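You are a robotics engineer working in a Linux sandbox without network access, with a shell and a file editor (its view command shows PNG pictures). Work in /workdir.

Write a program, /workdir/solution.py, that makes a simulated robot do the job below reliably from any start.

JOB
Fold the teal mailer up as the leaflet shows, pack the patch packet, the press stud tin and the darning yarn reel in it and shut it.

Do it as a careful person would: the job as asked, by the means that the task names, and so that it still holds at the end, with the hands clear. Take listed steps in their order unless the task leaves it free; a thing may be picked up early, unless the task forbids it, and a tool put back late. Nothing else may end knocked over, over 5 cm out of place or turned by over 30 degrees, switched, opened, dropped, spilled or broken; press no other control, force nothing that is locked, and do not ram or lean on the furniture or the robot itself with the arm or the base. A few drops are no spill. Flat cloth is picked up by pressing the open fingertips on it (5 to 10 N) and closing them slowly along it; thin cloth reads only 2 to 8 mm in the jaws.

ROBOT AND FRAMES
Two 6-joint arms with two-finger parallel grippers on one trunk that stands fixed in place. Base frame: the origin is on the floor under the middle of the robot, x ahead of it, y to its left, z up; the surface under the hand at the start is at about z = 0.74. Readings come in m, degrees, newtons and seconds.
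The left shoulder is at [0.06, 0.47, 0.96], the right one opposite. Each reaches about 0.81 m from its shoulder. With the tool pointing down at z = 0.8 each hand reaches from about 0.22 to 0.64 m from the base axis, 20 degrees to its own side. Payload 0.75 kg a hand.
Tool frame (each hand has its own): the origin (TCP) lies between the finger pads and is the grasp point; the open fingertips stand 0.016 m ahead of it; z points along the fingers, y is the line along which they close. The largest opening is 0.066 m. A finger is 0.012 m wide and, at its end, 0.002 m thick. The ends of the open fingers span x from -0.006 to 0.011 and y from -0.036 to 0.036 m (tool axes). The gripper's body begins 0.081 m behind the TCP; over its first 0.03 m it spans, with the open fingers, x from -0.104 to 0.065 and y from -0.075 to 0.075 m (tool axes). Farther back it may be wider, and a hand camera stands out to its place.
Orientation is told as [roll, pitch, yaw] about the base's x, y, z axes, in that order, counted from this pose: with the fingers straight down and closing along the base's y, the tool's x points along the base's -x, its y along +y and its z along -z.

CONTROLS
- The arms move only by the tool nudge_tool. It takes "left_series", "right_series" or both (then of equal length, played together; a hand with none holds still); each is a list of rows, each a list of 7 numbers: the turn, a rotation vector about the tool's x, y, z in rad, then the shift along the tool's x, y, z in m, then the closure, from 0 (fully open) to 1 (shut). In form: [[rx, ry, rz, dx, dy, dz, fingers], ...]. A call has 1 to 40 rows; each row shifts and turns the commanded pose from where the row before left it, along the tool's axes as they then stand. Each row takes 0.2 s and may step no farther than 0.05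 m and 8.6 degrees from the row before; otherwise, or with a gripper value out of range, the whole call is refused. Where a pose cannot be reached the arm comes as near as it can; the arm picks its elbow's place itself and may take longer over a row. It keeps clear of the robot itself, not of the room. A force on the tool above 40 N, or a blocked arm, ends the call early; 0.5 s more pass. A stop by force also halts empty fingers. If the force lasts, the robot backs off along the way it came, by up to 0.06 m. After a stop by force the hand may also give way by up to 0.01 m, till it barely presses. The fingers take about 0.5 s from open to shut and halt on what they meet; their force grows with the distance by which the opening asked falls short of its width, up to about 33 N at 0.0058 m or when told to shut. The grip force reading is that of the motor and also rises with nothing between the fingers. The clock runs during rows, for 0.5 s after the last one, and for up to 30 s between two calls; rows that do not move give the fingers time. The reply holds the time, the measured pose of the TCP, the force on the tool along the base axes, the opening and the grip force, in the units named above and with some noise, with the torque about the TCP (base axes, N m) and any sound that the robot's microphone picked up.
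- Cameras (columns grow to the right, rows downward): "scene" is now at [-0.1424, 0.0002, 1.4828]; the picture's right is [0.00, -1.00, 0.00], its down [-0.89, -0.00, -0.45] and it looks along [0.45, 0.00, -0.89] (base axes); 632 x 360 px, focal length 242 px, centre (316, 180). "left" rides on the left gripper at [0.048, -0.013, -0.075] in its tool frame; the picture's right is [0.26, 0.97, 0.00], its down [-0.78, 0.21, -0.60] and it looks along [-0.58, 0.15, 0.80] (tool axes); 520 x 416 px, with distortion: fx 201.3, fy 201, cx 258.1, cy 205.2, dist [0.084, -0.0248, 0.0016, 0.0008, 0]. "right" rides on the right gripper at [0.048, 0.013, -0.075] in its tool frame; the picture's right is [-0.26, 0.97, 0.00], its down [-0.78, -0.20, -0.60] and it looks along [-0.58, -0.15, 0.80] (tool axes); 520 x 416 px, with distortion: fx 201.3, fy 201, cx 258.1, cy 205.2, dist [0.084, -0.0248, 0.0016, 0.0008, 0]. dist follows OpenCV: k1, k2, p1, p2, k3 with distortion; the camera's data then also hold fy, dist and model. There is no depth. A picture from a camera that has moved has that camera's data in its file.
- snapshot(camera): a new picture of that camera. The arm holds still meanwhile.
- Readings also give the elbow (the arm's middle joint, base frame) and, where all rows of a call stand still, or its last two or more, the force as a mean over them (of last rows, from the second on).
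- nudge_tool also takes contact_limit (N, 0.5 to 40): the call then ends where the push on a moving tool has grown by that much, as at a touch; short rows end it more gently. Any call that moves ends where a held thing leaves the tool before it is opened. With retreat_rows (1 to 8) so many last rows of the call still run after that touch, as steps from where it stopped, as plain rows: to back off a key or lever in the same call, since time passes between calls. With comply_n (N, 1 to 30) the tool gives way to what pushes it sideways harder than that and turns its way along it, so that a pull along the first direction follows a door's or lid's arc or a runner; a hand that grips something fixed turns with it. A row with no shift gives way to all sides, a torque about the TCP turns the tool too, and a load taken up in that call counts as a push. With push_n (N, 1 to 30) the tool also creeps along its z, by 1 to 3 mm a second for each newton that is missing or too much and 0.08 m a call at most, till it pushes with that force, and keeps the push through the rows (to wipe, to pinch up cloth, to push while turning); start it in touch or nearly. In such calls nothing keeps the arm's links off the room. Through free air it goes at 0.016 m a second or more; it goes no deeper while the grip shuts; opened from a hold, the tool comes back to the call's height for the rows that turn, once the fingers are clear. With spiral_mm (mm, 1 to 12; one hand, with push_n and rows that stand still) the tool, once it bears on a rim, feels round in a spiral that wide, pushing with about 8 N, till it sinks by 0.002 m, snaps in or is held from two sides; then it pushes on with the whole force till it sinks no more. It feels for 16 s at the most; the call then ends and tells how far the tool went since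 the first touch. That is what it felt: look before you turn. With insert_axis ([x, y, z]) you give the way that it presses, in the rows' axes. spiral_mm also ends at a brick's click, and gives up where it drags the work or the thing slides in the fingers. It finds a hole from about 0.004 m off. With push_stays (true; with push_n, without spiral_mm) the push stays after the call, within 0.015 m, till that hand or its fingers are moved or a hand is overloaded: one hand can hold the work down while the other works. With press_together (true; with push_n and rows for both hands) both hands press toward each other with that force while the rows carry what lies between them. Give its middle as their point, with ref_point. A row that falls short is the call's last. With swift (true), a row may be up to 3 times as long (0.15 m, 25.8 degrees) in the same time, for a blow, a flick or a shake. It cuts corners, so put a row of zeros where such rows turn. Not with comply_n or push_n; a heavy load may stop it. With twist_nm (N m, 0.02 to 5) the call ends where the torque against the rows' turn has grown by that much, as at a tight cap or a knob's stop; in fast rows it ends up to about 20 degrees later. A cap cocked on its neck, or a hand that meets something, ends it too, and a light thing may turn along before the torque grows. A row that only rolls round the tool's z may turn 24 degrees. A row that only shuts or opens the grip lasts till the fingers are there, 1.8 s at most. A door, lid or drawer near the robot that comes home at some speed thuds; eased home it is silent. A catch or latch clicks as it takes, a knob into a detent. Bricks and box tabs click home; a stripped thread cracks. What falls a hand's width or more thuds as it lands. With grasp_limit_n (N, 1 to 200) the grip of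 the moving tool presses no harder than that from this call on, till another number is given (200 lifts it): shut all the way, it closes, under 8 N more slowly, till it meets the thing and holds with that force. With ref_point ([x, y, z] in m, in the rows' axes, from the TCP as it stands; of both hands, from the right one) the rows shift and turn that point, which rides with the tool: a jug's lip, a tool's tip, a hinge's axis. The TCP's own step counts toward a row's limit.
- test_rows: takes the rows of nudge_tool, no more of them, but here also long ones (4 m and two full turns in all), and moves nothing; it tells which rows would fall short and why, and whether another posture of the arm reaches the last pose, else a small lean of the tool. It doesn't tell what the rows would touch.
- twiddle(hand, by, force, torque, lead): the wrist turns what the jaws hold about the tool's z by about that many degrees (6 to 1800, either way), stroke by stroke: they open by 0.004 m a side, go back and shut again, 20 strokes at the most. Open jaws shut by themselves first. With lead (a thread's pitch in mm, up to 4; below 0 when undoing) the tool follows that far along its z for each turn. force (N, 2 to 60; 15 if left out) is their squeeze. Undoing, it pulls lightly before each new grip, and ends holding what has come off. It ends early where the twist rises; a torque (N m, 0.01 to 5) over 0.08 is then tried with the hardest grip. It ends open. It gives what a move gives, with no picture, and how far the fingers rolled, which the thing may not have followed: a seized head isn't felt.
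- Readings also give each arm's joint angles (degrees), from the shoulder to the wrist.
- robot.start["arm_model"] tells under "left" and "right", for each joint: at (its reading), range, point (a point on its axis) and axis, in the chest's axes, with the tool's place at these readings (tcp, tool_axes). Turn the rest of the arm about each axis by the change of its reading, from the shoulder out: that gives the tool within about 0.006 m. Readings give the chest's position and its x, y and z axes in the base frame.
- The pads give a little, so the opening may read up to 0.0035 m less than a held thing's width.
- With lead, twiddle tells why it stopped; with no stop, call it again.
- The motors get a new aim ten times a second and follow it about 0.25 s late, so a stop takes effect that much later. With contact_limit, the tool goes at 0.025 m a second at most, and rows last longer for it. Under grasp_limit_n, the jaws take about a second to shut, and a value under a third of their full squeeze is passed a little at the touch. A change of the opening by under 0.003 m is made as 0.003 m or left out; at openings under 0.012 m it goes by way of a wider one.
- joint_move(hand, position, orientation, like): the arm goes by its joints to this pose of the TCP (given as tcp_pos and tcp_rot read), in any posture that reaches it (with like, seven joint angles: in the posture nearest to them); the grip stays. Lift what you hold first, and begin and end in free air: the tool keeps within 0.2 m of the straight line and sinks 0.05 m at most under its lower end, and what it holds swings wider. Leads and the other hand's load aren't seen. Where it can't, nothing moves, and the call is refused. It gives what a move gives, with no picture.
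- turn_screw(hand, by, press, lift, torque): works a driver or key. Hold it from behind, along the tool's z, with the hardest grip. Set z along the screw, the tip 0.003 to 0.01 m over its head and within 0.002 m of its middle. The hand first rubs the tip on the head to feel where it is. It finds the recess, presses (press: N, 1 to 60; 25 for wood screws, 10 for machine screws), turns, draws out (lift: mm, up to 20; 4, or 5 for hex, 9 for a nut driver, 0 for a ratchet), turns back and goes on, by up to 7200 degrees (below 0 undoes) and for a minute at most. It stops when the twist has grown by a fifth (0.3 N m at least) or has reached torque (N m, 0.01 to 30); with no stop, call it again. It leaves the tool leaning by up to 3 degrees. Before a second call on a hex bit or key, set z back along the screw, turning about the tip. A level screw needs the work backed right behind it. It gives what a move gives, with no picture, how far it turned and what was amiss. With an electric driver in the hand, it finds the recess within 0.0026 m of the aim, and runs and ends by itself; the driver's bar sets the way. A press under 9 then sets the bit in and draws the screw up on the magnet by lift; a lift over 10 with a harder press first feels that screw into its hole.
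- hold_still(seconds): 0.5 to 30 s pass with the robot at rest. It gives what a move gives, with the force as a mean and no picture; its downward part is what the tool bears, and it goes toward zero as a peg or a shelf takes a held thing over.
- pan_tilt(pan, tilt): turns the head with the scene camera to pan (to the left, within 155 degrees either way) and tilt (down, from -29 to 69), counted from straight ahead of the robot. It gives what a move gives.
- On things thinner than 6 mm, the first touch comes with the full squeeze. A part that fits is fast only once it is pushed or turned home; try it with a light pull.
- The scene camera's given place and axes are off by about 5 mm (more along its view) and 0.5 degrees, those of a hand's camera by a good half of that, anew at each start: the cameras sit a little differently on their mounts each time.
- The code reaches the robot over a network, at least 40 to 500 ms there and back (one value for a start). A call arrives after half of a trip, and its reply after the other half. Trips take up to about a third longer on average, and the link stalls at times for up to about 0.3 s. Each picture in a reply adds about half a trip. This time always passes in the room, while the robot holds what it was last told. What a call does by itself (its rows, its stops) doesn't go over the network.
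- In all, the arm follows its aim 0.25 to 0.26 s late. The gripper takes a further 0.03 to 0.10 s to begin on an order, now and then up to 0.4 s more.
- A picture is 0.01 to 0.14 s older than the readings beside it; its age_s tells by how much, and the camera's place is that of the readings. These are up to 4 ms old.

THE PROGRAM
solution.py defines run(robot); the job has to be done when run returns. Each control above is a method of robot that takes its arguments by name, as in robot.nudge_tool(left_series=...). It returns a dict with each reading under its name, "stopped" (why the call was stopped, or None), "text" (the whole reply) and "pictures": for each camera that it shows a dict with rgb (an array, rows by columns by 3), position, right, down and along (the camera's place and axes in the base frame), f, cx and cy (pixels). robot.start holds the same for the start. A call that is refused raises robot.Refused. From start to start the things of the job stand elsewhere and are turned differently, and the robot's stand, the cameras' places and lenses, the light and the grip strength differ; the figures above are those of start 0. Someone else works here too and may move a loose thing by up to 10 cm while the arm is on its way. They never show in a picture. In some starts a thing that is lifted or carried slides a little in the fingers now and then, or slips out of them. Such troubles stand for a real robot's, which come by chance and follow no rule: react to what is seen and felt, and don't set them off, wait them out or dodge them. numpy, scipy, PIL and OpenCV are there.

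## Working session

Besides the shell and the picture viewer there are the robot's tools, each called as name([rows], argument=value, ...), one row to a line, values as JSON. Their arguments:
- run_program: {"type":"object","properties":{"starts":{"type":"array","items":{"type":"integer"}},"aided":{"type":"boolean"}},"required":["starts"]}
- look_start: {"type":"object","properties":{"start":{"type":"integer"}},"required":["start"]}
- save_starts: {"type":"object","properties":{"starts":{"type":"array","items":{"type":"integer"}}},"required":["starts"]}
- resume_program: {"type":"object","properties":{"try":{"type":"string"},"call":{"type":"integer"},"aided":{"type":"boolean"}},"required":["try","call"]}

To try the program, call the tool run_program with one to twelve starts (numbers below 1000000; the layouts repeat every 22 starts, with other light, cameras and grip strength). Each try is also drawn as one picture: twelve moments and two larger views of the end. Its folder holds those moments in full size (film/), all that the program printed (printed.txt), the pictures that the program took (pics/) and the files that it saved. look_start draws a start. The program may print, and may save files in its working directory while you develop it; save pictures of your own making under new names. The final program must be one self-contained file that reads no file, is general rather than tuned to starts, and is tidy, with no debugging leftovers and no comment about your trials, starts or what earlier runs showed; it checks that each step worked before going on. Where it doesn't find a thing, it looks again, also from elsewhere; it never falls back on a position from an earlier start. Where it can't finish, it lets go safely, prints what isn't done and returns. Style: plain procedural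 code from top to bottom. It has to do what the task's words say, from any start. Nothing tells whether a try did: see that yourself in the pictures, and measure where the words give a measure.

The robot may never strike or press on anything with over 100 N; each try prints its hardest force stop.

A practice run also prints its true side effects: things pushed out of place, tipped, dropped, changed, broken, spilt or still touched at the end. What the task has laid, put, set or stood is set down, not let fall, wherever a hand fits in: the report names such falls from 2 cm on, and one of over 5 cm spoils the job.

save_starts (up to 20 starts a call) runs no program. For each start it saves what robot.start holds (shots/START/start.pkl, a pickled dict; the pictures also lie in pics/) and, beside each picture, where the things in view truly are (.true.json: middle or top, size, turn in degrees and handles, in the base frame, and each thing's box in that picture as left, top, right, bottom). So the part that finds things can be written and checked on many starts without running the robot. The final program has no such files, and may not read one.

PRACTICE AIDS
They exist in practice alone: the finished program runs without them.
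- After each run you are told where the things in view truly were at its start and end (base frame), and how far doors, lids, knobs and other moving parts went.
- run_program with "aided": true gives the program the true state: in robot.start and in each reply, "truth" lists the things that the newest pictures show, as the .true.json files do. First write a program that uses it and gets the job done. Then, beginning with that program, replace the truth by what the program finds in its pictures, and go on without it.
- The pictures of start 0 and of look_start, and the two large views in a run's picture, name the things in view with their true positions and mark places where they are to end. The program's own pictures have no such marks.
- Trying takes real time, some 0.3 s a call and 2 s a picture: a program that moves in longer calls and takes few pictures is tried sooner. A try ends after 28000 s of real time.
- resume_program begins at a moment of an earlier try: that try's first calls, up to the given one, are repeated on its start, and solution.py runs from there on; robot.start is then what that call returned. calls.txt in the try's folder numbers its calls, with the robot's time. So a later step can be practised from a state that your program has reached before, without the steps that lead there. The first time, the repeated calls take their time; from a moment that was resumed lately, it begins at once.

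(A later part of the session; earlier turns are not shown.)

```bash
cd /workdir && cat d2/e_see.py d2/f_find.py
```

```text
# ---------------------------------------------------------------- seeing

def make_rim():
    """Points along the panels' outlines with their panel, outward direction and kind, and a map of the panels."""
    names = list(PANELS)
    labels = np.full((600, 600), -1, np.int32)
    points, outward, owner = [], [], []
    for k, name in enumerate(names):
        outline = np.array(PANELS[name][3], float)
        cv2.fillPoly(labels, [np.round(outline + 300).astype(np.int32)], k)
        for a, b in zip(outline, np.roll(outline, -1, 0)):
            length = np.linalg.norm(b - a)
            count = int(length / 5)
            for u in (np.arange(count) + 1) / (count + 1):
                points.append([*(a + (b - a) * u), MID])
                outward.append([(b - a)[1] / length, (a - b)[0] / length, 0])
                owner.append(k)
    points, outward = np.array(points), np.array(outward)
    beyond = np.round(points + 1.2 * outward + 300).astype(int)
    neighbour = labels[beyond[:, 1], beyond[:, 0]]
    joined = lambda a, b: b >= 0 and (PANELS[names[a]][0] == names[b] or PANELS[names[b]][0] == names[a])
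    return points, outward, np.array(owner), np.array([not joined(a, b) for a, b in zip(owner, neighbour)]), labels


def carried_by(name):
    return [name] + carried_by(PANELS[name][0]) if name != "base" else []


RIM, RIM_OUT, RIM_PANEL, RIM_CUT, PANEL_MAP = make_rim()
MOVED_BY = np.array([[crease in carried_by(name) for crease in CREASES] for name in PANELS])


def make_view(s, picture):
    """A picture with what is needed to place it; s is a hand or the scene camera."""
    rgb = cv2.GaussianBlur(picture["rgb"].astype(np.float32), (0, 0), 0.6)
    axes = Rotation.from_matrix(TO_TABLE @ np.column_stack([picture[k] for k in ("right", "down", "along")])).as_matrix()
    view = dict(s=s, rgb=rgb, bright=np.percentile(rgb.max(2), 90), place=to_table(picture["position"]), axes=axes,
                f=vec(picture["f"], picture.get("fy", picture["f"])), centre=vec(picture["cx"], picture["cy"]),
                dist=vec(*picture.get("dist", (0, 0, 0, 0, 0))))
    if s != SCENE:
        p, R = pose_read(s)
        view.update(q=motor_joints(s), place=R.T @ (view["place"] - p), axes=R.T @ axes)
    return placed(view)


def placed(view):
    """The view with the camera's true place c and axes R, by the calibration."""
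    s = view["s"]
    p, R = (view["place"], view["axes"]) if s == SCENE else true_pose(s, view["q"])
    c, axes = (p, R) if s == SCENE else (p + R @ view["place"], R @ view["axes"])
    return dict(view, pivot=p, c=c + axes @ S["mount"][s][:3], R=axes @ turn(S["mount"][s][3:]))


def project(view, points):
    local = (points - view["c"]) @ view["R"]
    x, y = (local[..., i] / np.maximum(local[..., 2], 1) for i in (0, 1))
    k1, k2, p1, p2, k3 = view["dist"]
    r = np.minimum(x * x + y * y, 3)
    gain = 1 + r * (k1 + r * (k2 + r * k3))
    distorted = np.stack([x * gain + 2 * p1 * x * y + p2 * (r + 2 * x * x), y * gain + p1 * (r + 2 * y * y) + 2 * p2 * x * y], -1)
    return distorted * view["f"] + view["centre"]


def colours(view, pixels):
    """The colours at a two-dimensional array of places; black outside the picture."""
    return cv2.remap(view["rgb"], pixels.astype(np.float32), None, cv2.INTER_LINEAR)


def tealness(rgb):
    return (rgb[..., 1] - rgb[..., 0]) / (rgb[..., 1] + rgb[..., 0] + 30)


def background(view, rgb):
    """Where a colour is neither the mailer's face nor the dark robot."""
    level = rgb.max(-1) / view["bright"]
    return (tealness(rgb) < 0.1) & ((level > 0.7) | ((level > 0.35) & (rgb[..., 0] > 1.3 * rgb[..., 2])))


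def first_hit(c, points, placed_panels, skip):
    """How far beyond each point (below 0: before it) the ray from c first meets a panel other than its own."""
    nearest = np.full(len(points), np.inf)
    length = np.linalg.norm(points - c, axis=1)
    for k, (p0, R0) in enumerate(placed_panels):
        start, way = (c - p0) @ R0, (points - c) @ R0
        t = (MID - start[2]) / (way[:, 2] + 1e-9)
        x, y = np.clip(start[:2] + t[:, None] * way[:, :2] + 300.5, 0, 599).astype(int).T
        nearest = np.where((PANEL_MAP[y, x] == k) & (t > 0) & (skip != k), np.minimum(nearest, (t - 1) * length), nearest)
    return nearest


def outline_in(view, box):
    """The rim points where teal should end in a view: panel, place, pixel, normal and pixels per mm of motion."""
    panels = list(frames(box).values())
    p0, R0 = (np.array([panel[i] for panel in panels])[RIM_PANEL] for i in (0, 1))
    points, out = p0 + np.einsum("nij,nj->ni", R0, RIM), np.einsum("nij,nj->ni", R0, RIM_OUT)
    ray = points - view["c"]
    distance = np.linalg.norm(ray, axis=1)
    ray /= distance[:, None]
    facing = -(ray * R0[:, :, 2]).sum(1)
    across = np.cross(np.cross(R0[:, :, 2], out), ray) * -np.sign(facing)[:, None]
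    slant = np.linalg.norm(across, axis=1)
    across /= slant[:, None] + 1e-9
    points = points + MID * np.where(RIM_CUT[:, None], R0[:, :, 2] * np.sign(facing)[:, None], across)
    pixels = project(view, points)
    scale = view["f"][0] / distance
    keep = ((ray @ view["R"][:, 2] > 0.5) & (slant > 0.3) & (abs(facing) * scale > 0.06)
            & ((pixels > 4) & (pixels < vec(*view["rgb"].shape[1::-1]) - 5)).all(1))
    points, pixels, across, panel, scale = points[keep], pixels[keep], across[keep], RIM_PANEL[keep], scale[keep]
    cut_face = (RIM_CUT * -CARD * (ray * out).sum(1))[keep] * scale
    free = np.isinf(first_hit(view["c"], points + across * (1 + 2 / scale)[:, None], panels, panel))
    keep = (first_hit(view["c"], points, panels, panel) > -4) & (free | (cut_face > 1.5))
    points, pixels, across = points[keep], pixels[keep], across[keep]
    slopes = np.stack([project(view, points + 0.1 * axis) - pixels for axis in EYE], -1) / 0.1
    along = np.einsum("nij,nj->ni", slopes, np.cross(across, points - view["c"]))
    normal = along[:, ::-1] * (-1, 1) / np.linalg.norm(along, axis=1)[:, None]
    gain = np.einsum("ni,nij->nj", normal, slopes)
    sign = np.sign((gain * across).sum(1))[:, None]
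    return panel[keep], points, pixels, normal * sign, gain * sign


def teal_ends(view, pixels, normals, reach):
    """How many pixels along its normal from each pixel the nearest end of the teal is; nan where there is none."""
    if not len(pixels):
        return np.zeros(0)
    count = int(2 * reach.max()) + 5
    steps = np.arange(-count, count + 1) / 2
    rgb = colours(view, pixels[:, None] + normals[:, None] * steps[:, None])
    green = rgb[..., 1] - rgb[..., 0]
    fall = green[:, :-2] - green[:, 2:]
    before, peak, after = fall[:, 2:-4], fall[:, 3:-3], fall[:, 4:-2]
    found = (peak > 4) & (peak >= before) & (peak > after) & (tealness(rgb[:, :-8]) > 0.14) & background(view, rgb[:, 8:])
    offsets = steps[4:-4] + 0.25 * (after - before) / np.maximum(2 * peak - before - after, 1e-3)
    offsets = np.where(found & (abs(offsets) < reach[:, None]), offsets, np.inf)
    best = offsets[np.arange(len(pixels)), abs(offsets).argmin(1)]
    return np.where(np.isinf(best), np.nan, best)


def twists(points, axes):
    """The motions, as columns of turn and shift, that one degree about each axis makes."""
    return np.radians(np.hstack([axes, np.cross(points, axes)])).T


def free_motions(point, axes=EYE):
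    return np.hstack([np.vstack([0 * EYE, axes]), twists(point, axes.T)])


def box_motions(box):
    """The motions of each panel for a change of the box's place, turn and creases."""
    panels = frames(box)
    hinges = [(panels[name][0] + panels[name][1] @ vec(*PANELS[name][1], MID), panels[name][1] @ vec(*PANELS[name][2], 0))
              for name in CREASES]
    motions = np.hstack([free_motions(box["p"]), twists(*map(np.array, zip(*hinges)))])
    return motions * np.hstack([np.ones((len(PANELS), 6)), MOVED_BY])[:, None]


def changed(box, x):
    return dict({name: box[name] + a for name, a in zip(CREASES, x[6:])}, p=box["p"] + x[:3], R=turn(x[3:6]) @ box["R"])


def shifted(view, x):
    """The view with its camera moved, and turned about the fingertips or the head."""
    return dict(view, c=view["pivot"] + turn(x[3:]) @ (view["c"] - view["pivot"]) + x[:3], R=turn(x[3:]) @ view["R"])


def edge_rows(view, box, motions, cov):
    """Finds the outline in a view. motions tells how each unknown moves each panel against the camera."""
    panel, points, pixels, normals, gain = outline_in(view, box)
    J = np.einsum("ni,nik->nk", np.hstack([np.cross(points, gain), gain]), motions[panel])
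    noise = np.hypot(0.25, 0.4 * np.linalg.norm(gain, axis=1))
    spread = np.sqrt(((J @ cov) * J).sum(1) + noise ** 2)
    offsets = teal_ends(view, pixels, normals, np.clip(2.5 * spread, 2, 50))
    seen = np.isfinite(offsets)
    return J[seen] / noise[seen, None], offsets[seen] / noise[seen], (spread / noise)[seen]


def robust_step(rows, J0, r0):
    """The change that fits the edge rows best, given the plain rows J0 x = r0, and its covariance."""
    J, r, spread = (np.concatenate(part) for part in zip(*rows))
    x = np.zeros(J.shape[1])
    for narrow in (1, 0.8, 0.6, 0.5):
        weight = 0.15 / (1 + ((r - J @ x) / np.maximum(narrow * spread, 1.5)) ** 2) ** 2
        cov = np.linalg.inv((J.T * weight) @ J + J0.T @ J0)
        x = cov @ ((J.T * weight) @ r + J0.T @ r0)
    return x, cov, (abs(r - J @ x) < 2).sum()


def fit_box(views, guess, doubt, slack, holds):
    """Fits the mailer's place and creases to views. doubt: how far each may be from the guess; slack: each camera."""
    count = len(doubt)
    sigma = np.concatenate([doubt, *slack])
    x, cov = np.zeros(len(sigma)), np.diag(sigma ** 2)
    for _ in range(12):
        box = changed(guess, x[:count])
        motions = np.pad(box_motions(box), ((0, 0), (0, 0), (0, len(x) - count)))
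        J0, r0, rows = [np.diag(1 / sigma)], [-x / sigma], []
        for i, view in enumerate(views):
            own, relative = slice(count + 6 * i, count + 6 * i + 6), motions.copy()
            relative[:, :, own] = -free_motions(view["pivot"])
            rows.append(edge_rows(shifted(view, x[own]), box, relative, cov))
        for (panel, point, axes), (p, R), play_in_grip in holds:
            held = on(panel, point, axes, box=box)
            motion, local = motions[list(PANELS).index(panel)], frames(box)[panel][1].T
            sliding, turning = motion[3:] + np.cross(motion[:3].T, held["p"]).T, np.degrees(motion[:3])
            J0.append(np.vstack([local @ sliding, local @ turning]) / play_in_grip[:, None])
            r0.append(np.concatenate([local @ (p - held["p"]), local @ turn_of(R @ held["R"].T)]) / play_in_grip)
        step, sure, support = robust_step(rows, np.vstack(J0), np.concatenate(r0))
        x, cov = x + step, 0.5 * cov + 0.5 * sure
    return changed(guess, x[:count]), np.sqrt(np.diag(sure))[:count], support


def fit_cameras(views, guess):
    """Fits the errors of both arms and of the cameras' mounts, and the flat blank's place, to views of that blank."""
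    sigma = np.concatenate([(6, 6, 0.2, 0.03, 0.03, 2), (3, 3, 4.5, 0.3, 0.3, 0.3)]
                           + [(1.7, 1.7, 3, 0.2, 0.2, 0.2, 1.2, 0.6, 0.6, 3, 1.5, 2, 3, 3, 1.2, 0.2, 0.2, 0.01)] * 2)
    first = {SCENE: 6, LEFT: 12, RIGHT: 30}
    x, cov = np.zeros(len(sigma)), np.diag(sigma ** 2)
    for _ in range(18):
        for s, i in first.items():
            S["mount"][s] = x[i:i + 6]
            if s != SCENE:
                S["arm"][s] = x[i + 6:i + 18]
        box, rows = dict(guess, p=guess["p"] + x[:3], R=turn(x[3:6]) @ guess["R"]), []
        for view in map(placed, views):
            s, motions = view["s"], np.zeros((6, len(x)))
            own = [free_motions(view["c"], view["R"])]
            if s != SCENE:
                own += [twists(*chain(s, view["q"] + S["arm"][s][:6])[2:]), free_motions(shoulder(s))]
            motions[:, :6] = free_motions(box["p"])
            motions[:, first[s]:first[s] + 6 * len(own)] = -np.hstack(own)
            rows.append(edge_rows(view, box, np.broadcast_to(motions, (len(PANELS), 6, len(x))), cov))
        step, sure, support = robust_step(rows, np.diag(1 / sigma), -x / sigma)
        x, cov = x + step, 0.55 * cov + 0.45 * sure
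    return box, [(abs(r) < 2).mean() if len(r) > 20 else 0 for _, r, _ in rows]


def evidence(view):
    """For each pixel: 1 on teal, -1 where there is surely no mailer, 0 on the dark robot and on what teal encloses."""
    if "evidence" not in view:
        teal = (tealness(view["rgb"]) > 0.14).astype(np.uint8)
        outlines, _ = cv2.findContours(teal, cv2.RETR_EXTERNAL, cv2.CHAIN_APPROX_SIMPLE)
        enclosed = cv2.drawContours(teal.copy(), outlines, -1, 1, cv2.FILLED)
        view["evidence"] = teal.astype(np.float32) - (background(view, view["rgb"]) & (enclosed == 0))
    return view["evidence"]


def silhouette(view, box):
    mask = np.zeros(view["rgb"].shape[:2], np.float32)
    for k, (p0, R0) in enumerate(frames(box).values()):
        pixels = project(view, p0 + RIM[RIM_PANEL == k] @ R0.T)
        cv2.fillPoly(mask, [np.clip(8 * pixels, -2e4, 2e4).astype(np.int32)], 1, shift=3)
    return mask


def cover(view, box):
    """The share of teal in what shows of the place where the box is thought to be."""
    seen = silhouette(view, box) * evidence(view)
    return (seen > 0).sum() / (abs(seen).sum() + 30)


def on_level(view, pixel, z):
    """The point at height z that a pixel of the scene camera shows."""
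    ray = view["R"] @ vec(*(pixel - view["centre"]) / view["f"], 1)
    return view["c"] + ray * (z - view["c"][2]) / ray[2]


def locate(view, box):
    """Seeks the mailer, in its present shape, all over the near part of the table in a scene view."""
    middle = box["p"] + vec(0, 0, 0.4 * max(p[2] + R[2] @ vec(*np.mean(PANELS[name][3], 0), 0) for name, (p, R) in frames(box).items()))
    teal = np.pad(evidence(view), 50)
    for turns in (np.arange(-60, 61, 6), np.arange(-9, 10, 1.5)):
        tries = []
        for yaw in turns:
            turned = dict(box, R=rz(yaw) @ box["R"])
            _, score, _, at = cv2.minMaxLoc(cv2.matchTemplate(teal, silhouette(view, turned), cv2.TM_CCORR))
            tries.append((score, on_level(view, project(view, middle) + at - 50, middle[2]) - middle, turned))
        _, shift, box = max(tries, key=lambda t: t[0])
        box, middle = dict(box, p=box["p"] + shift), middle + shift
    return box


def likeness(views, box):
    """The teal area, less the background's, in square mm, within the box's silhouettes."""
    return sum((silhouette(view, box) * evidence(view)).sum() * (np.linalg.norm(box["p"] - view["c"]) / view["f"][0]) ** 2
               for view in views)


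def likeliest(views, boxes, guess):
    """The box that suits the views best; the guess stands unless another is clearly better."""
    return max([guess, *boxes], key=lambda box: likeness(views, box) + 200 * (box is guess))


# The things to pack: half length, half width and height. Their colours are told against the wood's.
PACKET, TIN, REEL = "patch packet", "press stud tin", "darning yarn reel"
SIZE = {PACKET: (35, 22, 18), TIN: (24, 24, 20), REEL: (17, 17, 30)}
TINT = dict(paper=vec(0, -0.2, -0.3), blue=vec(-0.3, -0.55, -0.7), grey=vec(-0.3, -0.12, -0.18), cream=vec(0.15, -0.1, -0.17),
            red=vec(-0.6, 0.6, -0.08), flange=vec(0, 0.04, -0.06), shade=vec(-0.6, 0.12, 0.05), hole=vec(-1, 0.05, 0),
            yarn=vec(-0.7, 0.1, 0.5))
TINT_WEIGHT = vec(0.3, 1.5, 1)
LEAST_SCORE = {PACKET: 0.68, TIN: 0.5, REEL: 0.52}


def tints(view):
    """Brightness, redness and yellowness of each pixel against the wood's; zero on the robot and the mailer."""
    def tint(rgb):
        logs = np.log(rgb + 12)
        return np.stack([logs.mean(-1), logs[..., 0] - logs[..., 1], logs[..., 1] - logs[..., 2]], -1)
    rgb = view["rgb"]
    X, Y = np.meshgrid(np.arange(-500, 501, 10.0), np.arange(240, 660, 10.0))
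    table = colours(view, project(view, np.stack([X, Y, 0 * X], -1)))
    wood = tint(table[background(view, table)])
    teal = cv2.dilate(((tealness(rgb) > 0.05) & (rgb[..., 2] < 1.12 * rgb[..., 1])).astype(np.uint8), np.ones((3, 3)))
    level = np.maximum(rgb.max(2), 3 * (rgb[..., 1] - rgb[..., 2])) / view["bright"]
    shown = np.clip((level - 0.3) / 0.15, 0, 1) * (1 - teal)
    return ((tint(rgb) - (np.median(wood, 0) if len(wood) else 0)) * TINT_WEIGHT * shown[..., None]).astype(np.float32)


def portrait(name, lying, yaw, lean, step):
    """How a thing looks when a picture is laid on the level of its top; lean is the shift for each mm of depth."""
    length, width, height = SIZE[name]
    grid = np.stack(np.meshgrid(*[np.arange(-56, 57, step)] * 2), -1)
    picture = np.zeros((*grid.shape[:2], 3), np.float32)
    for depth in np.linspace(height, -4 * lying, 13):
        x, y = np.moveaxis((grid - lean * depth) @ rz(yaw)[:2, :2], -1, 0)
        r, along = (np.hypot(depth + width - height, y), abs(x)) if lying else (np.hypot(x, y), abs(depth - height / 2))
        if name == PACKET:
            inside = (abs(x) < length) & (abs(y) < width)
            parts = [(inside, "grey")] if depth else [(inside, "paper"), (inside & (y < -9.3), "blue")]
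        elif name == TIN:
            parts = [(r < width, "red" if depth < 9 else "grey"), (r < (0 if depth else 21.3), "cream")]
        else:
            end = (along > 12) & (along <= 15)
            parts = [((r < 15) & (along < 15), "yarn"), (end & (r < width), "shade" if lying else "flange"), (end & (r < 2.6), "hole")]
        for where, colour in parts:
            picture[where] = TINT[colour] * TINT_WEIGHT
    return picture


def match(view, tint, name, lying, centre, reach, step, yaws):
    """The score, place and turn of the best likeness to a thing within reach of a centre."""
    top = centre + SIZE[name][2] * UP
    X, Y = np.meshgrid(*(np.arange(-r - 56, r + 57, step) for r in reach))
    points = top + np.stack([X, Y, 0 * X], -1)
    patch = cv2.remap(tint, project(view, points).astype(np.float32), None, cv2.INTER_LINEAR)
    below = view["c"][1] + (points[..., 1] - view["c"][1]) * view["c"][2] / max(view["c"][2] - top[2], 30)
    patch[(below < TABLE_EDGE + 8) | (below > 690)] = 0
    ray = view["c"] - top
    tries = []
    for yaw in yaws if name == PACKET or lying else [0]:
        picture = portrait(name, lying, yaw, ray[:2] / max(ray[2], 30), step)
        window = cv2.dilate(picture.any(2).astype(np.float32), np.ones((2 * int(6 / step) + 1,) * 2))
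        picture = cv2.GaussianBlur(picture, (0, 0), 0.9 * np.linalg.norm(ray) / view["f"][0] / step)
        energy = (picture ** 2).sum()
        there = np.maximum(cv2.matchTemplate((patch ** 2).sum(2), window, cv2.TM_CCORR), 0)
        _, score, _, at = cv2.minMaxLoc(cv2.matchTemplate(patch, picture, cv2.TM_CCORR) / np.sqrt(energy * (there + 0.1 * energy)))
        tries.append((score, centre + vec(*(step * vec(*at) - reach), 0), yaw))
    return max(tries, key=lambda t: t[0])


def find_in(view, name, centre, reach):
    """A thing's place and turn in a view, and whether it lies on its side; None if it is not there."""
    tint, tries = tints(view), []
    for lying in (False, True) if name == REEL else (False,):
        _, p, yaw = match(view, tint, name, lying, centre, reach, 2, np.arange(0, 360, 15))
        score, p, yaw = match(view, tint, name, lying, p, (10, 10), 1, yaw + np.arange(-12, 13, 2))
        dev_note("find", name, view["s"], round(score, 2), p, yaw, lying)
        tries.append((score - 0.03 * lying, dict(p=p, yaw=wrap(yaw, 180), lying=lying)))
    score, thing = max(tries, key=lambda t: t[0])
    return thing if score > LEAST_SCORE[name] - 0.12 * (max(reach) < 50) else None
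```

```bash
cd /workdir && cat d2/g_look.py d2/c_dev.py; cat mk.sh; cat key.sh; cat d2/fake.py
```

```text
# ---------------------------------------------------------------- looking

SURVEY = [((60, 290, 190), (0.35, -0.7, 0.6), (1, 0, 0)), ((110, 450, 130), (0.42, 0, 0.9), (1, 0, 0)),
          ((50, 440, 70), (0.72, 0.45, 0.53), (0.2, -0.3, -1)), ((150, 340, 70), (0.87, 0.06, 0.48), (0, 0, -1)),
          ((180, 380, 70), (0.82, 0, 0.57), (0, -1, 0)), ((80, 370, 80), (0, -0.47, 0.88), (0, -1, 0)),
          ((230, 470, 110), (0, -0.33, 0.95), (0.8, 0.6, 0)), ((200, 400, 130), (0, -0.33, 0.95), (0, 1, 0)),
          ((40, 270, 70), (0.3, 0.42, 1), (0, 1, 0))]


def snap(s):
    camera = HAND.get(s, "scene")
    reply = S["robot"].snapshot(camera=camera)
    dev_snap(s, reply)
    return make_view(s, reply["pictures"][camera])


def parked(s):
    return dict(p=vec(300 * s, 330, 240), R=tool((0.15 * s, 0, 1), (0.6 * s, -0.8, 0)), push=NO_PUSH, wrist=1)


def find_blank():
    """Seeks the flat blank with the scene camera, turning the head if need be. Gives the view that shows it."""
    for pan, tilt in ((0, 52), (20, 48), (-20, 48)):
        S["reply"] = S["robot"].pan_tilt(pan=pan, tilt=tilt)
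        view = snap(SCENE)
        S["box"] = locate(view, flat_box(-8 * pan, 350))
        if cover(view, S["box"]) > 0.8:
            return view
    require(False, "the flat mailer is not in sight")


def calibrate():
    """Both hands look at the flat blank from many sides, which tells how far the arms and cameras err."""
    S.update(arm={s: np.zeros(12) for s in HAND}, mount={s: np.zeros(6) for s in (*HAND, SCENE)})
    for s in HAND:
        take_over(s)
    move({s: [dict(parked(s), gap=66)] for s in HAND})
    views = [find_blank()]
    for s in HAND:
        mirror = vec(s, 1, 1)
        for p, wrist, camera in SURVEY:
            move({s: [dict(p=mirror * p, R=tool(mirror * wrist, mirror * camera), wrist=1), {}]})
            views.append(snap(s))
        move({s: [parked(s)]})
    views.append(snap(SCENE))
    dev_note("flips", (evidence(views[0]) * evidence(views[-1]) < 0).sum())
    require((evidence(views[0]) * evidence(views[-1]) < 0).sum() < 150, "the mailer moved during the survey")
    S["box"], support = fit_cameras(views, S["box"])
    dev_calibrated(support)
    for s in HAND:
        S["aim"][s]["p"], S["aim"][s]["R"] = true_pose(s, S["joints"][s])
    require(np.median(support) > 0.7, "the survey's pictures do not agree")


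def levelled(box):
    return dict(box, p=vec(*box["p"][:2], 0), R=rz(yaw_of(box)))


def yaw_of(box):
    return np.degrees(np.arctan2(box["R"][1, 0], box["R"][0, 0]))


def look(*hands, others=()):
    """Updates the mailer's place and creases from the scene camera and these hands'. others: what else it may be like."""
    if dev_dry(): return
    views = [snap(s) for s in (SCENE, *hands)]
    box, doubt = likeliest(views, others, S["box"]), (5, 5, 5, 4, 4, 4)
    if box["p"][2] < 3.5:
        box, doubt = levelled(box), (5, 5, 0.5, 0.5, 0.5, 3)
    if box["p"][2] < 3.5 and not S["hold"]:
        guess, *shapes = (locate(views[0], levelled(shape)) for shape in (S["box"], *others))
        moved = likeliest(views, shapes, guess)
        if likeness(views, moved) > 1.06 * likeness(views, box):
            box = moved
    holds = [(hold, tip_pose(s), vec(3, 3, 1, 2, 2, 3)) for s, hold in S["hold"].items()]
    slack = [np.repeat((0.5, 0.03) if view["s"] == SCENE else (0.7, 0.15), 3) for view in views]
    dev_before(box, doubt, holds)
    S["box"], sigma, support = fit_box(views, box, [*doubt, *(S["doubt"][name] for name in CREASES)], slack, holds)
    dev_looked(views, sigma, support)
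    for s in S["hold"]:
        note_hold(s)
    return views


def as_held(box):
    """The box, in its shape, where a hand holds it, or else on the table."""
    if not S["hold"]:
        return levelled(box)
    s, hold = next(iter(S["hold"].items()))
    held, (p, R) = on(*hold, box=box), tip_pose(s)
    spin = R @ held["R"].T
    return dict(box, p=p + spin @ (box["p"] - held["p"]), R=spin @ box["R"])


def look_afresh(creases):
    """Finds where the mailer has got to and how far these creases have sprung back."""
    for name in creases:
        S["box"], S["doubt"][name] = as_held(S["box"]), 6
        look(LEFT, RIGHT, others=[as_held(shaped(**{name: a})) for a in range(0, 96, 8)])


def note_hold(s):
    """Notes how far the card has slid and turned between the fingers of a hand."""
    panel, _, axes = S["hold"][s]
    p0, R0 = frames(S["box"])[panel]
    p, R = tip_pose(s)
    S["hold"][s] = (panel, vec(*((p - p0) @ R0)[:2], MID), rz(turn_of(R0.T @ R @ axes.T)[2]) @ axes)


def find(name):
    """Seeks a thing all over the table: with the scene camera, then with a hand's from several places."""
    if dev_dry(): return S["things"].setdefault(name, dict(p={PACKET: vec(-274, 523, 0), TIN: vec(311, 378, 0), REEL: vec(221, 505, 0)}[name], yaw=18, lying=False))
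    thing, s = find_in(snap(SCENE), name, vec(0, 440, 0), (480, 220)), PACKER[name]
    for x, y in ((50, 330), (20, 360), (340, 300), (340, 440), (260, 500)):
        if thing is None:
            move({s: [dict(parked(s), p=vec(x * s, y, 170), gap=66), {}]})
            thing = find_in(snap(s), name, vec((x - 40) * s, y + 50, 0), (150, 130))
    require(thing, "the %s is not in sight" % name)
    S["things"][name] = thing
    return thing

import pickle, sys
np.set_printoptions(precision=1, suppress=True, linewidth=200)
DRY = "dry" in globals()
if not DRY:
    def print(*a): open("out.txt", "a").write(" ".join(str(x) for x in a) + "\n")
    def dev_check(tracks, shapes): pass
RES = []; LOG = []; HIST = {}
KEEP = ("command", "joints", "aim", "heading", "trim", "hold", "box", "arm", "mount", "droop", "things", "doubt", "widths", "fresh", "gauge", "truebox", "trueitems", "step")
def dev_after():
    if DRY: return
    RES.append({s: (S["joints"][s].copy(), motor_joints(s), S["heading"][s].copy(), S["trim"][s].copy(), S["aim"][s]["push"], s in S["hold"], S["reply"]["t"]) for s in S["joints"]})
    for l in S["reply"]["text"].split("\n"):
        if l and not l.startswith(("t:", "left_", "right_", "chest", "head pan", "left joints", "right joints", "stops so far")): print("   >>", l)
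def mark(name):
    if DRY: print("==", name, round(S["reply"]["t"])); return
    S["nsnap_at"] = S.get("nsnap", -1); HIST[name] = pickle.dumps({k: S[k] for k in KEEP if k in S}); pickle.dump(HIST, open("state.pkl", "wb")); pickle.dump(LOG + [dict(tag="end", count=S.get("nsnap", -1) + 1)], open("log.pkl", "wb")); pickle.dump(RES, open("res.pkl", "wb"))
    print("== MARK", name, "t", S["reply"]["t"])
def resume(robot):
    import glob
    best = None
    for run in FROM:
        d = min(glob.glob("/workdir/runs/" + run + "*"), key=len); H = pickle.load(open(d + "/state.pkl", "rb"))
        for name, t in dict(re.findall(r"MARK (\S+) t (\S+)", open(d + "/out.txt").read())).items():
            st = pickle.loads(H[name]); off = abs(float(t) - robot.start["t"]) + sum(np.linalg.norm(fk(s, st["joints"][s])[0] - pose_read(s)[0]) for s in HAND) / 20
            if best is None or off < best[0]: best = (off, name, H, run)
    _, name, H, run = best; HIST.update(H); S.update(pickle.loads(H[name])); print("resumed", run, name, round(best[0], 1))
    S["fault"] = list(globals().get("FAULT_FOR", {}).get(run, []))
    return {"both": "cal", "tuck": "wings"}.get(name, name)
TRUE = {"front wall": ("front", (0, -82.75)), "back wall": ("back", (0, 82.9)), "lid": ("lid", (0, 164.1)), "tuck flap": ("tuck", (0, 242))}
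for _s in HAND:
    for _a, _b, _c in (("front ear", "front ear", (113.6, -81.6)), ("back ear", "back ear", (113.6, 81.6)), ("outer wall", "outer", (122.4, 0)), ("wall top", "top", (154.8, 0)), ("inner wall", "inner", (186.5, 0)), ("lid wing", "wing", (103.4, 165))):
        TRUE[side(_s, _a)] = (side(_s, _b), (_s * _c[0], _c[1]))
def true_box(truth, box):
    T = {t["name"].replace("teal mailer ", ""): t for t in truth}; box = dict(box); pts = []
    for k, (name, c) in TRUE.items():
        if k in T: box[name] = T[k]["now"]; pts.append((name, vec(*c, MID), to_table(T[k]["centre"])))
    if "teal mailer" in T: pts.append(("base", vec(0, 0, MID), to_table(T["teal mailer"]["centre"])))
    if len(pts) < 3: return box
    free = [k for k in ("back", "front") if k not in T and k + " wall" not in T and any(n in (("lid", "tuck", "left wing", "right wing") if k == "back" else ("left front ear", "right front ear")) for n, _, _ in pts)]
    B = np.array([p for _, _, p in pts])
    def res(x):
        F = frames(dict(box, p=x[:3], R=turn(x[3:6]), **dict(zip(free, x[6:])))); A = np.array([F[n][0] + F[n][1] @ c for n, c, _ in pts])
        return np.r_[(A - B).ravel(), (x[3:6] - turn_of(box["R"])) * 0.02, (x[6:] - [box[k] for k in free]) * 0.02]
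    x = least_squares(res, np.r_[box["p"], turn_of(box["R"]), [box[k] for k in free]], loss="soft_l1", f_scale=0.5).x
    return dict(box, p=x[:3], R=turn(x[3:6]), seen=[n for n, _, _ in pts] + free, **dict(zip(free, x[6:])))
def short(n): return n.replace("left ", "L").replace("right ", "R").replace("front ear", "fe").replace("back ear", "be")
def dev_dry(): return DRY
def dev_note(*a):
    if not DRY: print("   .", *a)
def where():
    import inspect
    f = [f for f in inspect.stack() if not f.function.startswith("dev_") and f.function not in ("where", "look", "snap")]
    return f[0].function + ("<" + f[1].function if f[0].function in ("pinch", "square_up") else "")
SNAPS = []
def dev_snap(s, r):
    S["nsnap"] = S.get("nsnap", -1) + 1; SNAPS.append(dict(s=s, n=S["nsnap"], reply={k: v for k, v in S["reply"].items() if k not in ("pictures", "arm_model", "truth")}))
    if "truth" in r: dev_truth(r["truth"])
def dev_truth(truth):
    box = true_box(truth, S.get("truebox") or flat_box(0, 350)); S["seen"] = S.get("seen", set()) | set(box.pop("seen", [])); S["truebox"] = box
    for t in truth:
        if t["name"] in SIZE:
            p = to_table(t["centre"]); old = S.setdefault("trueitems", {}).get(t["name"]); S["trueitems"][t["name"]] = (p, t["yaw"], t["tilt"])
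            if old is None or np.linalg.norm(old[0] - p) > 3: print("   ITEM", t["name"], gauged(dict(p=p, R=EYE))["p"], t["yaw"], t["tilt"], "t", S["reply"]["t"])
def gauged(box):
    p, R = S.get("gauge", (np.zeros(3), EYE)); return dict(box, p=p + R @ box["p"], R=R @ box["R"])
def dev_calibrated(support):
    LOG.append(dict(tag="cal", snaps=SNAPS[:], box=S["box"], arm=dict(S["arm"]), mount=dict(S["mount"]))); SNAPS.clear()
    print("cal support", np.array(support).round(2) * 100)
    if "truebox" in S:
        t = S["truebox"]; R = rz(yaw_of(S["box"]) - yaw_of(t)); S["gauge"] = ((S["box"]["p"] - R @ t["p"]) * (1, 1, 0), R)
        S["fault"] = next((list(f) for k, f in FAULTS.items() if np.linalg.norm(t["p"][:2] - k) < 2.5), [])
        print("   true", t["p"], round(yaw_of(t), 1), "gauge", S["box"]["p"] - t["p"], round(yaw_of(S["box"]) - yaw_of(t), 2))
def shape_text(box, seen=None):
    plain = lambda k: abs(box[k]) < 1.5 or (S["doubt"][k] <= 0.5 and abs(S["box"][k]) > 50 and abs(box[k] - S["box"][k]) < 4)
    return "p %s r %s " % (box["p"], turn_of(box["R"])) + " ".join("%s=%.0f%s" % (short(k), box[k], "" if seen is None or k in seen else "?") for k in CREASES if not plain(k))
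def hold_text(box):
    out = ""
    for s, hold in S["hold"].items():
        p0, R0 = frames(box)[hold[0]]; p, R = tip_pose(s)
        out += " | %s dp %s dr %s err %s F %s" % (HAND[s][0].upper(), (R0.T @ (p - p0) - hold[1]).round(), turn_of(R0.T @ R @ hold[2].T).round(), (p - S["aim"][s]["p"]).round(), (TO_TABLE @ S["reply"][HAND[s] + "_ft_force"]).round())
    return out
def dev_before(box, doubt, holds): S["before"] = dict(guess=box, doubt=[*doubt, *(S["doubt"][k] for k in CREASES)], holds=holds, prior=S["box"])
def dev_looked(views, sigma, support):
    box = S["box"]; e = dict(S["before"], tag=where(), snaps=SNAPS[-len(views):], box=box, arm=dict(S["arm"]), mount=dict(S["mount"]), hold=dict(S["hold"]), sigma=sigma); SNAPS.clear(); seen = S.pop("seen", set())
    if "truth" in S["robot"].start:
        t = e["true"] = gauged(S["truebox"]); e["seen"] = seen
        print("#%d" % len(LOG), e["tag"], "t%d" % S["reply"]["t"], shape_text(t, seen), "ERR", box["p"] - t["p"], turn_of(box["R"] @ t["R"].T), " ".join("%s%+.0f" % (short(k), box[k] - t[k]) for k in CREASES if abs(box[k] - t[k]) > 3 and k in seen), "n", support)
    else: print("#%d" % len(LOG), e["tag"], "t%d" % S["reply"]["t"], "EST", shape_text(box), "n", support, "cover %.2f" % cover(views[0], box))
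    LOG.append(e)
def dev_peek(*cams):
    if DRY or "truth" not in S["robot"].start or S.get("step", 0) < globals().get("PEEK_FROM", 0): return
    for s in (SCENE, *cams): snap(s)
    t = gauged(S["truebox"]); seen = S.pop("seen", set())
    print("#%d" % len(LOG), "(" + where() + ")", "t%d" % S["reply"]["t"], shape_text(t, seen), hold_text(t))
    LOG.append(dict(tag=where(), snaps=SNAPS[-1 - len(cams):], true=t, seen=seen, box=S["box"], arm=dict(S["arm"]), mount=dict(S["mount"]), hold=dict(S["hold"]))); SNAPS.clear()
def dev_tray_view(name):
    s = PACKER[name]; move({s: [dict(parked(s), p=vec(50 * s, 330, 170), gap=66), {}]}); find_in(snap(s), name, vec(10 * s, 380, 0), (150, 130)); move({s: [parked(s)]})

MARKS = "cal walls lbe lfe rbe rfe rwall lwall packet tin reel creased wings shut".split()
def dev_skip(i):
    if i == 0 and S["robot"].start["t"] > 1:
        name = resume(S["robot"]); S["first"] = globals().get("FIRST", S.get("step")) if name == "trouble" else MARKS.index(name) + 1
        if name == "trouble": draw_back(); look_afresh(STEPS[S["first"]][3])
    S["step"] = i
    return i < S.get("first", 0)
def dev_attempt(*step):
    try: return attempt(*step)
    except Exception:
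        import traceback; print(traceback.format_exc()); mark("crash"); return False
FAULTS = {}
def dev_fault(tag):
    """dev: opens a hand at a chosen moment, to try the recovery"""
    if DRY or "fault" not in S or not S["fault"] or S["fault"][0][0] != tag: return
    _, s, *rows = S["fault"].pop(0); print("   FAULT", tag, s); keep = S["aim"][s]["gap"]; w = S["widths"].pop(s)
    play({s: [dict(S["aim"][s], gap=min(w + 14, 66))] * 6}); move({s: [backed(S["aim"][s], 25 if s not in S["hold"] else 45)]}); play({s: [dict(S["aim"][s], gap=keep)] * 8}); S["widths"][s] = w; check_grips()
def dev_over(tag, s, way):
    if not DRY and S.get("fault") and S["fault"][0][0] == tag: move({s: way}); dev_fault(tag)
def dev_layout(n):
    import json, glob
    T = json.load(open(glob.glob('/workdir/shots/%d/pics/*scene*.true.json' % n)[0])); T = T if isinstance(T, list) else [x for x in T.values() if isinstance(x, list)][0]
    return tuple(float(v) for v in to_table([t for t in T if t["name"] == "teal mailer"][0]["centre"])[:2].round(1))

def dev_shove(tag):
    """dev: raises a false alarm at a chosen moment, after dragging the tray with the left hand"""
    if DRY or not S.get("fault") or S["fault"][0][0] != tag: return
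    _, shift = S["fault"].pop(0); print("   FAULT", tag, shift)
    if any(shift): move({LEFT: [dict(p=S["aim"][LEFT]["p"] + shift, rows=8)]})
    require(False, "injected alarm")

def dev_displace():
    """dev: slides the tray away and forgets about it"""
    if DRY or not S.get("fault") or S["fault"][0][0] != "displace": return
    _, to = S["fault"].pop(0); print("   FAULT displace", to); look_at_lid(); box = S["box"]; slide_tray(to); S["box"] = box
# sh mk.sh [mark RUN...] -> solution.py (dev build); prints the call numbers to resume from
cat d2/a_base.py d2/b_move.py d2/c_dev.py d2/e_see.py d2/f_find.py d2/g_look.py d2/h_steps.py d2/z_run.py > solution.py
if [ -n "$1" ]; then m=$1; shift; echo "FROM = '$*'.split()" >> solution.py; for r in $*; do echo $r $(sh call.sh $r $m); done; fi
true
# sh key.sh RUN : one block of key figures per start
for d in $(ls -d runs/$1 2>/dev/null || ls -d runs/$1*); do python3 - $d <<'PY'
import sys,re
t=open(sys.argv[1]+'/out.txt').read(); L=t.split('\n'); o=[]
g=lambda l,k:(re.search(r'\b'+k+r'=(-?\d+)',l) or [0,'0'])[1]
for l in L:
    l=re.sub(r' +',' ',l)
    if l.startswith('== MARK'): o.append('['+l.split()[2]+']' if l.split()[2]!='shut' else '[shut t%s]'%l.split()[4])
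    elif 'Trouble' in l or 'NOT DONE' in l or 'Traceback' in l or 'stopped in' in l or 'REFUSED' in l or 'thud' in l or 'FAULT' in l or 'Not done' in l or 'out of reach' in l: o.append('\n  !!'+l.strip()[:110]+'\n ')
    elif '(fold_back_wall)' in l: o.append('b%s/%s'%(g(l,'back'),g(l,'lid')))
    elif '(roll_wall)' in l and 'gap' in o[-1]: o.append('b%s t%s/%s'%(g(l,'back'),g(l,'Rtop'),g(l,'Ltop')))
    elif re.match(r'#\d+ hold_front',l): o.append('b%s/%s'%(g(l,'back'),g(l,'lid')))
    elif re.match(r'#\d+ (squeeze_wings|crease_tuck|press_lid|\(tuck_in\))',l): o.append('w%s,%s l%s t%s'%(g(l,'Lwing'),g(l,'Rwing'),g(l,'lid'),g(l,'tuck')) if 'wings' in l else 'l%s t%s'%(g(l,'lid'),g(l,'tuck')))
    elif re.match(r' \. (gap|click|flips)',l): o.append(l[3:].replace(' ',':'))
    elif l.startswith(' . ear'): o.append('e'+l.split()[2])
    elif l.startswith(' . onward'): o.append('slide')
    elif l.startswith(' . tips'): o[-1]+='.'
    elif l.startswith(' . in tray'): o.append('in'+l.split()[-1])
print(sys.argv[1][5:],' '.join(o))
PY
done
# python3 d2/fake.py [file]: runs the program on a fake robot whose world is the program's own belief (catches Python errors)
import sys, os, pickle
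src = open(sys.argv[1] if len(sys.argv) > 1 else '/workdir/solution.py').read(); os.makedirs('/tmp/fake', exist_ok=True); os.chdir('/tmp/fake'); open('out.txt', 'w')
exec(src)
ITEM = {PACKET: [vec(-230, 400, 0), 70], TIN: [vec(250, 330, 0), 0], REEL: [vec(221, 505, 0), 0]}
class Fake:
    class Refused(Exception): pass
    def __init__(self):
        self.start = pickle.load(open('/workdir/shots/6/start.pkl', 'rb')); self.start["truth"] = []; self.r = dict(self.start, text=""); self.held = {}
        S["reply"] = self.start; self.mount = {}
        for s in HAND:
            P = self.start["pictures"][HAND[s]]; p, R = pose_read(s)
            self.mount[s] = (R.T @ (to_table(P["position"]) - p), R.T @ TO_TABLE @ np.column_stack([P[k] for k in ("right", "down", "along")]))
    def nudge_tool(self, left_series=None, right_series=None, **kw):
        self.r = dict(self.r, t=self.r["t"] + 0.2 * len(left_series or right_series) + 0.8, stopped=None, text="t: click")
        for s in HAND:
            q = S["joints"][s]; p, R = fk(s, q); h = HAND[s]; g = max(S["aim"][s]["gap"], 2.2)
            if s in self.held and g < 20:
                ITEM[self.held[s]][0] = p * (1, 1, 0)
            self.held.pop(s, 0)
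            for n, (c, _) in ITEM.items():
                if np.linalg.norm((c - p)[:2]) < 8 and g < 20: g = 2 * SIZE[n][1] - 1.3; self.held[s] = n
            self.r[h + "_tcp_pos"] = TO_TABLE.T @ (p - TIP * R[:, 2] + TABLE_Z * UP) / 1000
            self.r[h + "_tcp_rot"] = Rotation.from_matrix(TO_TABLE.T @ R @ np.diag([-1., 1, -1])).as_euler("xyz", degrees=True)
            self.r[h + "_joint angles"] = np.insert(q, 2, 0); self.r[h + "_finger_gap"] = g / 1000
        return self.r
    def joint_move(self, **kw): return self.r
    def pan_tilt(self, **kw): return self.r
    def hold_still(self, seconds): return self.r
    def snapshot(self, camera):
        P = dict(self.start["pictures"][camera]); s = {"scene": 0, "left": -1, "right": 1}[camera]
        if s:
            p, R = fk(s, S["joints"][s]); c, A = p + R @ self.mount[s][0], TO_TABLE.T @ R @ self.mount[s][1]
            P.update(position=TO_TABLE.T @ (c + TABLE_Z * UP) / 1000, right=A[:, 0], down=A[:, 1], along=A[:, 2])
        keep = S["arm"], S["mount"]; S["arm"] = {k: 0 * v for k, v in keep[0].items()}; S["mount"] = {k: 0 * v for k, v in keep[1].items()}
        v = make_view(s, P); S["arm"], S["mount"] = keep; box = S.get("box") if "gauge" in S or S["arm"][1].any() else flat_box(20, 360, 15)
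        wood = vec(200, 160, 110); im = np.zeros(P["rgb"].shape, np.uint8); im[:] = wood; base = np.log(wood + 12)
        def poly(pts, col):
            if ((pts - v["c"]) @ v["R"][:, 2] > 5).all(): cv2.fillPoly(im, [np.clip(8 * project(v, pts), -2e4, 2e4).astype(np.int32)], [float(x) for x in col], cv2.LINE_AA, 3)
        def col(k): b, r, y = TINT[k]; g = b - (r - y) / 3; return np.exp(base + (g + r, g, g - y)) - 12
        for k, (p0, R0) in enumerate(frames(box).values()): poly(p0 + RIM[RIM_PANEL == k] @ R0.T, (40, 120, 120))
        for n, (c, yaw) in ITEM.items():
            l, w, h = SIZE[n]; ring = lambda r, z: np.array([c + (r * cos(a), r * sin(a), z) for a in range(0, 360, 15)])
            rect = lambda y0, y1, z: c + np.array([(-l, y0, z), (l, y0, z), (l, y1, z), (-l, y1, z)]) @ rz(yaw).T
            for z in np.linspace(0, h, 8):
                if n == PACKET: poly(rect(-w, w, z), col("grey"))
                elif n == TIN: poly(ring(w, z), col("red" if z > 11 else "grey"))
                else: poly(ring(15.5 if 2 < z < 27 else w, z), col("yarn" if 2 < z < 27 else "flange"))
            if n == PACKET: poly(rect(-w, w, h), col("paper")); poly(rect(-w, -9.3, h), col("blue"))
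            if n == TIN: poly(ring(21.3, h), col("cream"))
        F = frames(box); back = lambda p: TO_TABLE.T @ (p + TABLE_Z * UP) / 1000
        truth = [dict(name="teal mailer " + k, now=box[n], centre=back(F[n][0] + F[n][1] @ vec(*c, MID))) for k, (n, c) in globals().get("TRUE", {}).items()] + [dict(name=n, centre=back(c), yaw=y, tilt=0) for n, (c, y) in ITEM.items()]
        return dict(pictures={camera: dict(P, rgb=im)}, truth=truth, text="", stopped=None)
def require(good, trouble):
    if not good: print("REQUIRE", trouble)
run(Fake())
os.system("wc -l out.txt; grep -A9 Traceback out.txt; grep -e REQUIRE -e find -e yaw out.txt; tail -n 2 out.txt | cut -c1-200")
```

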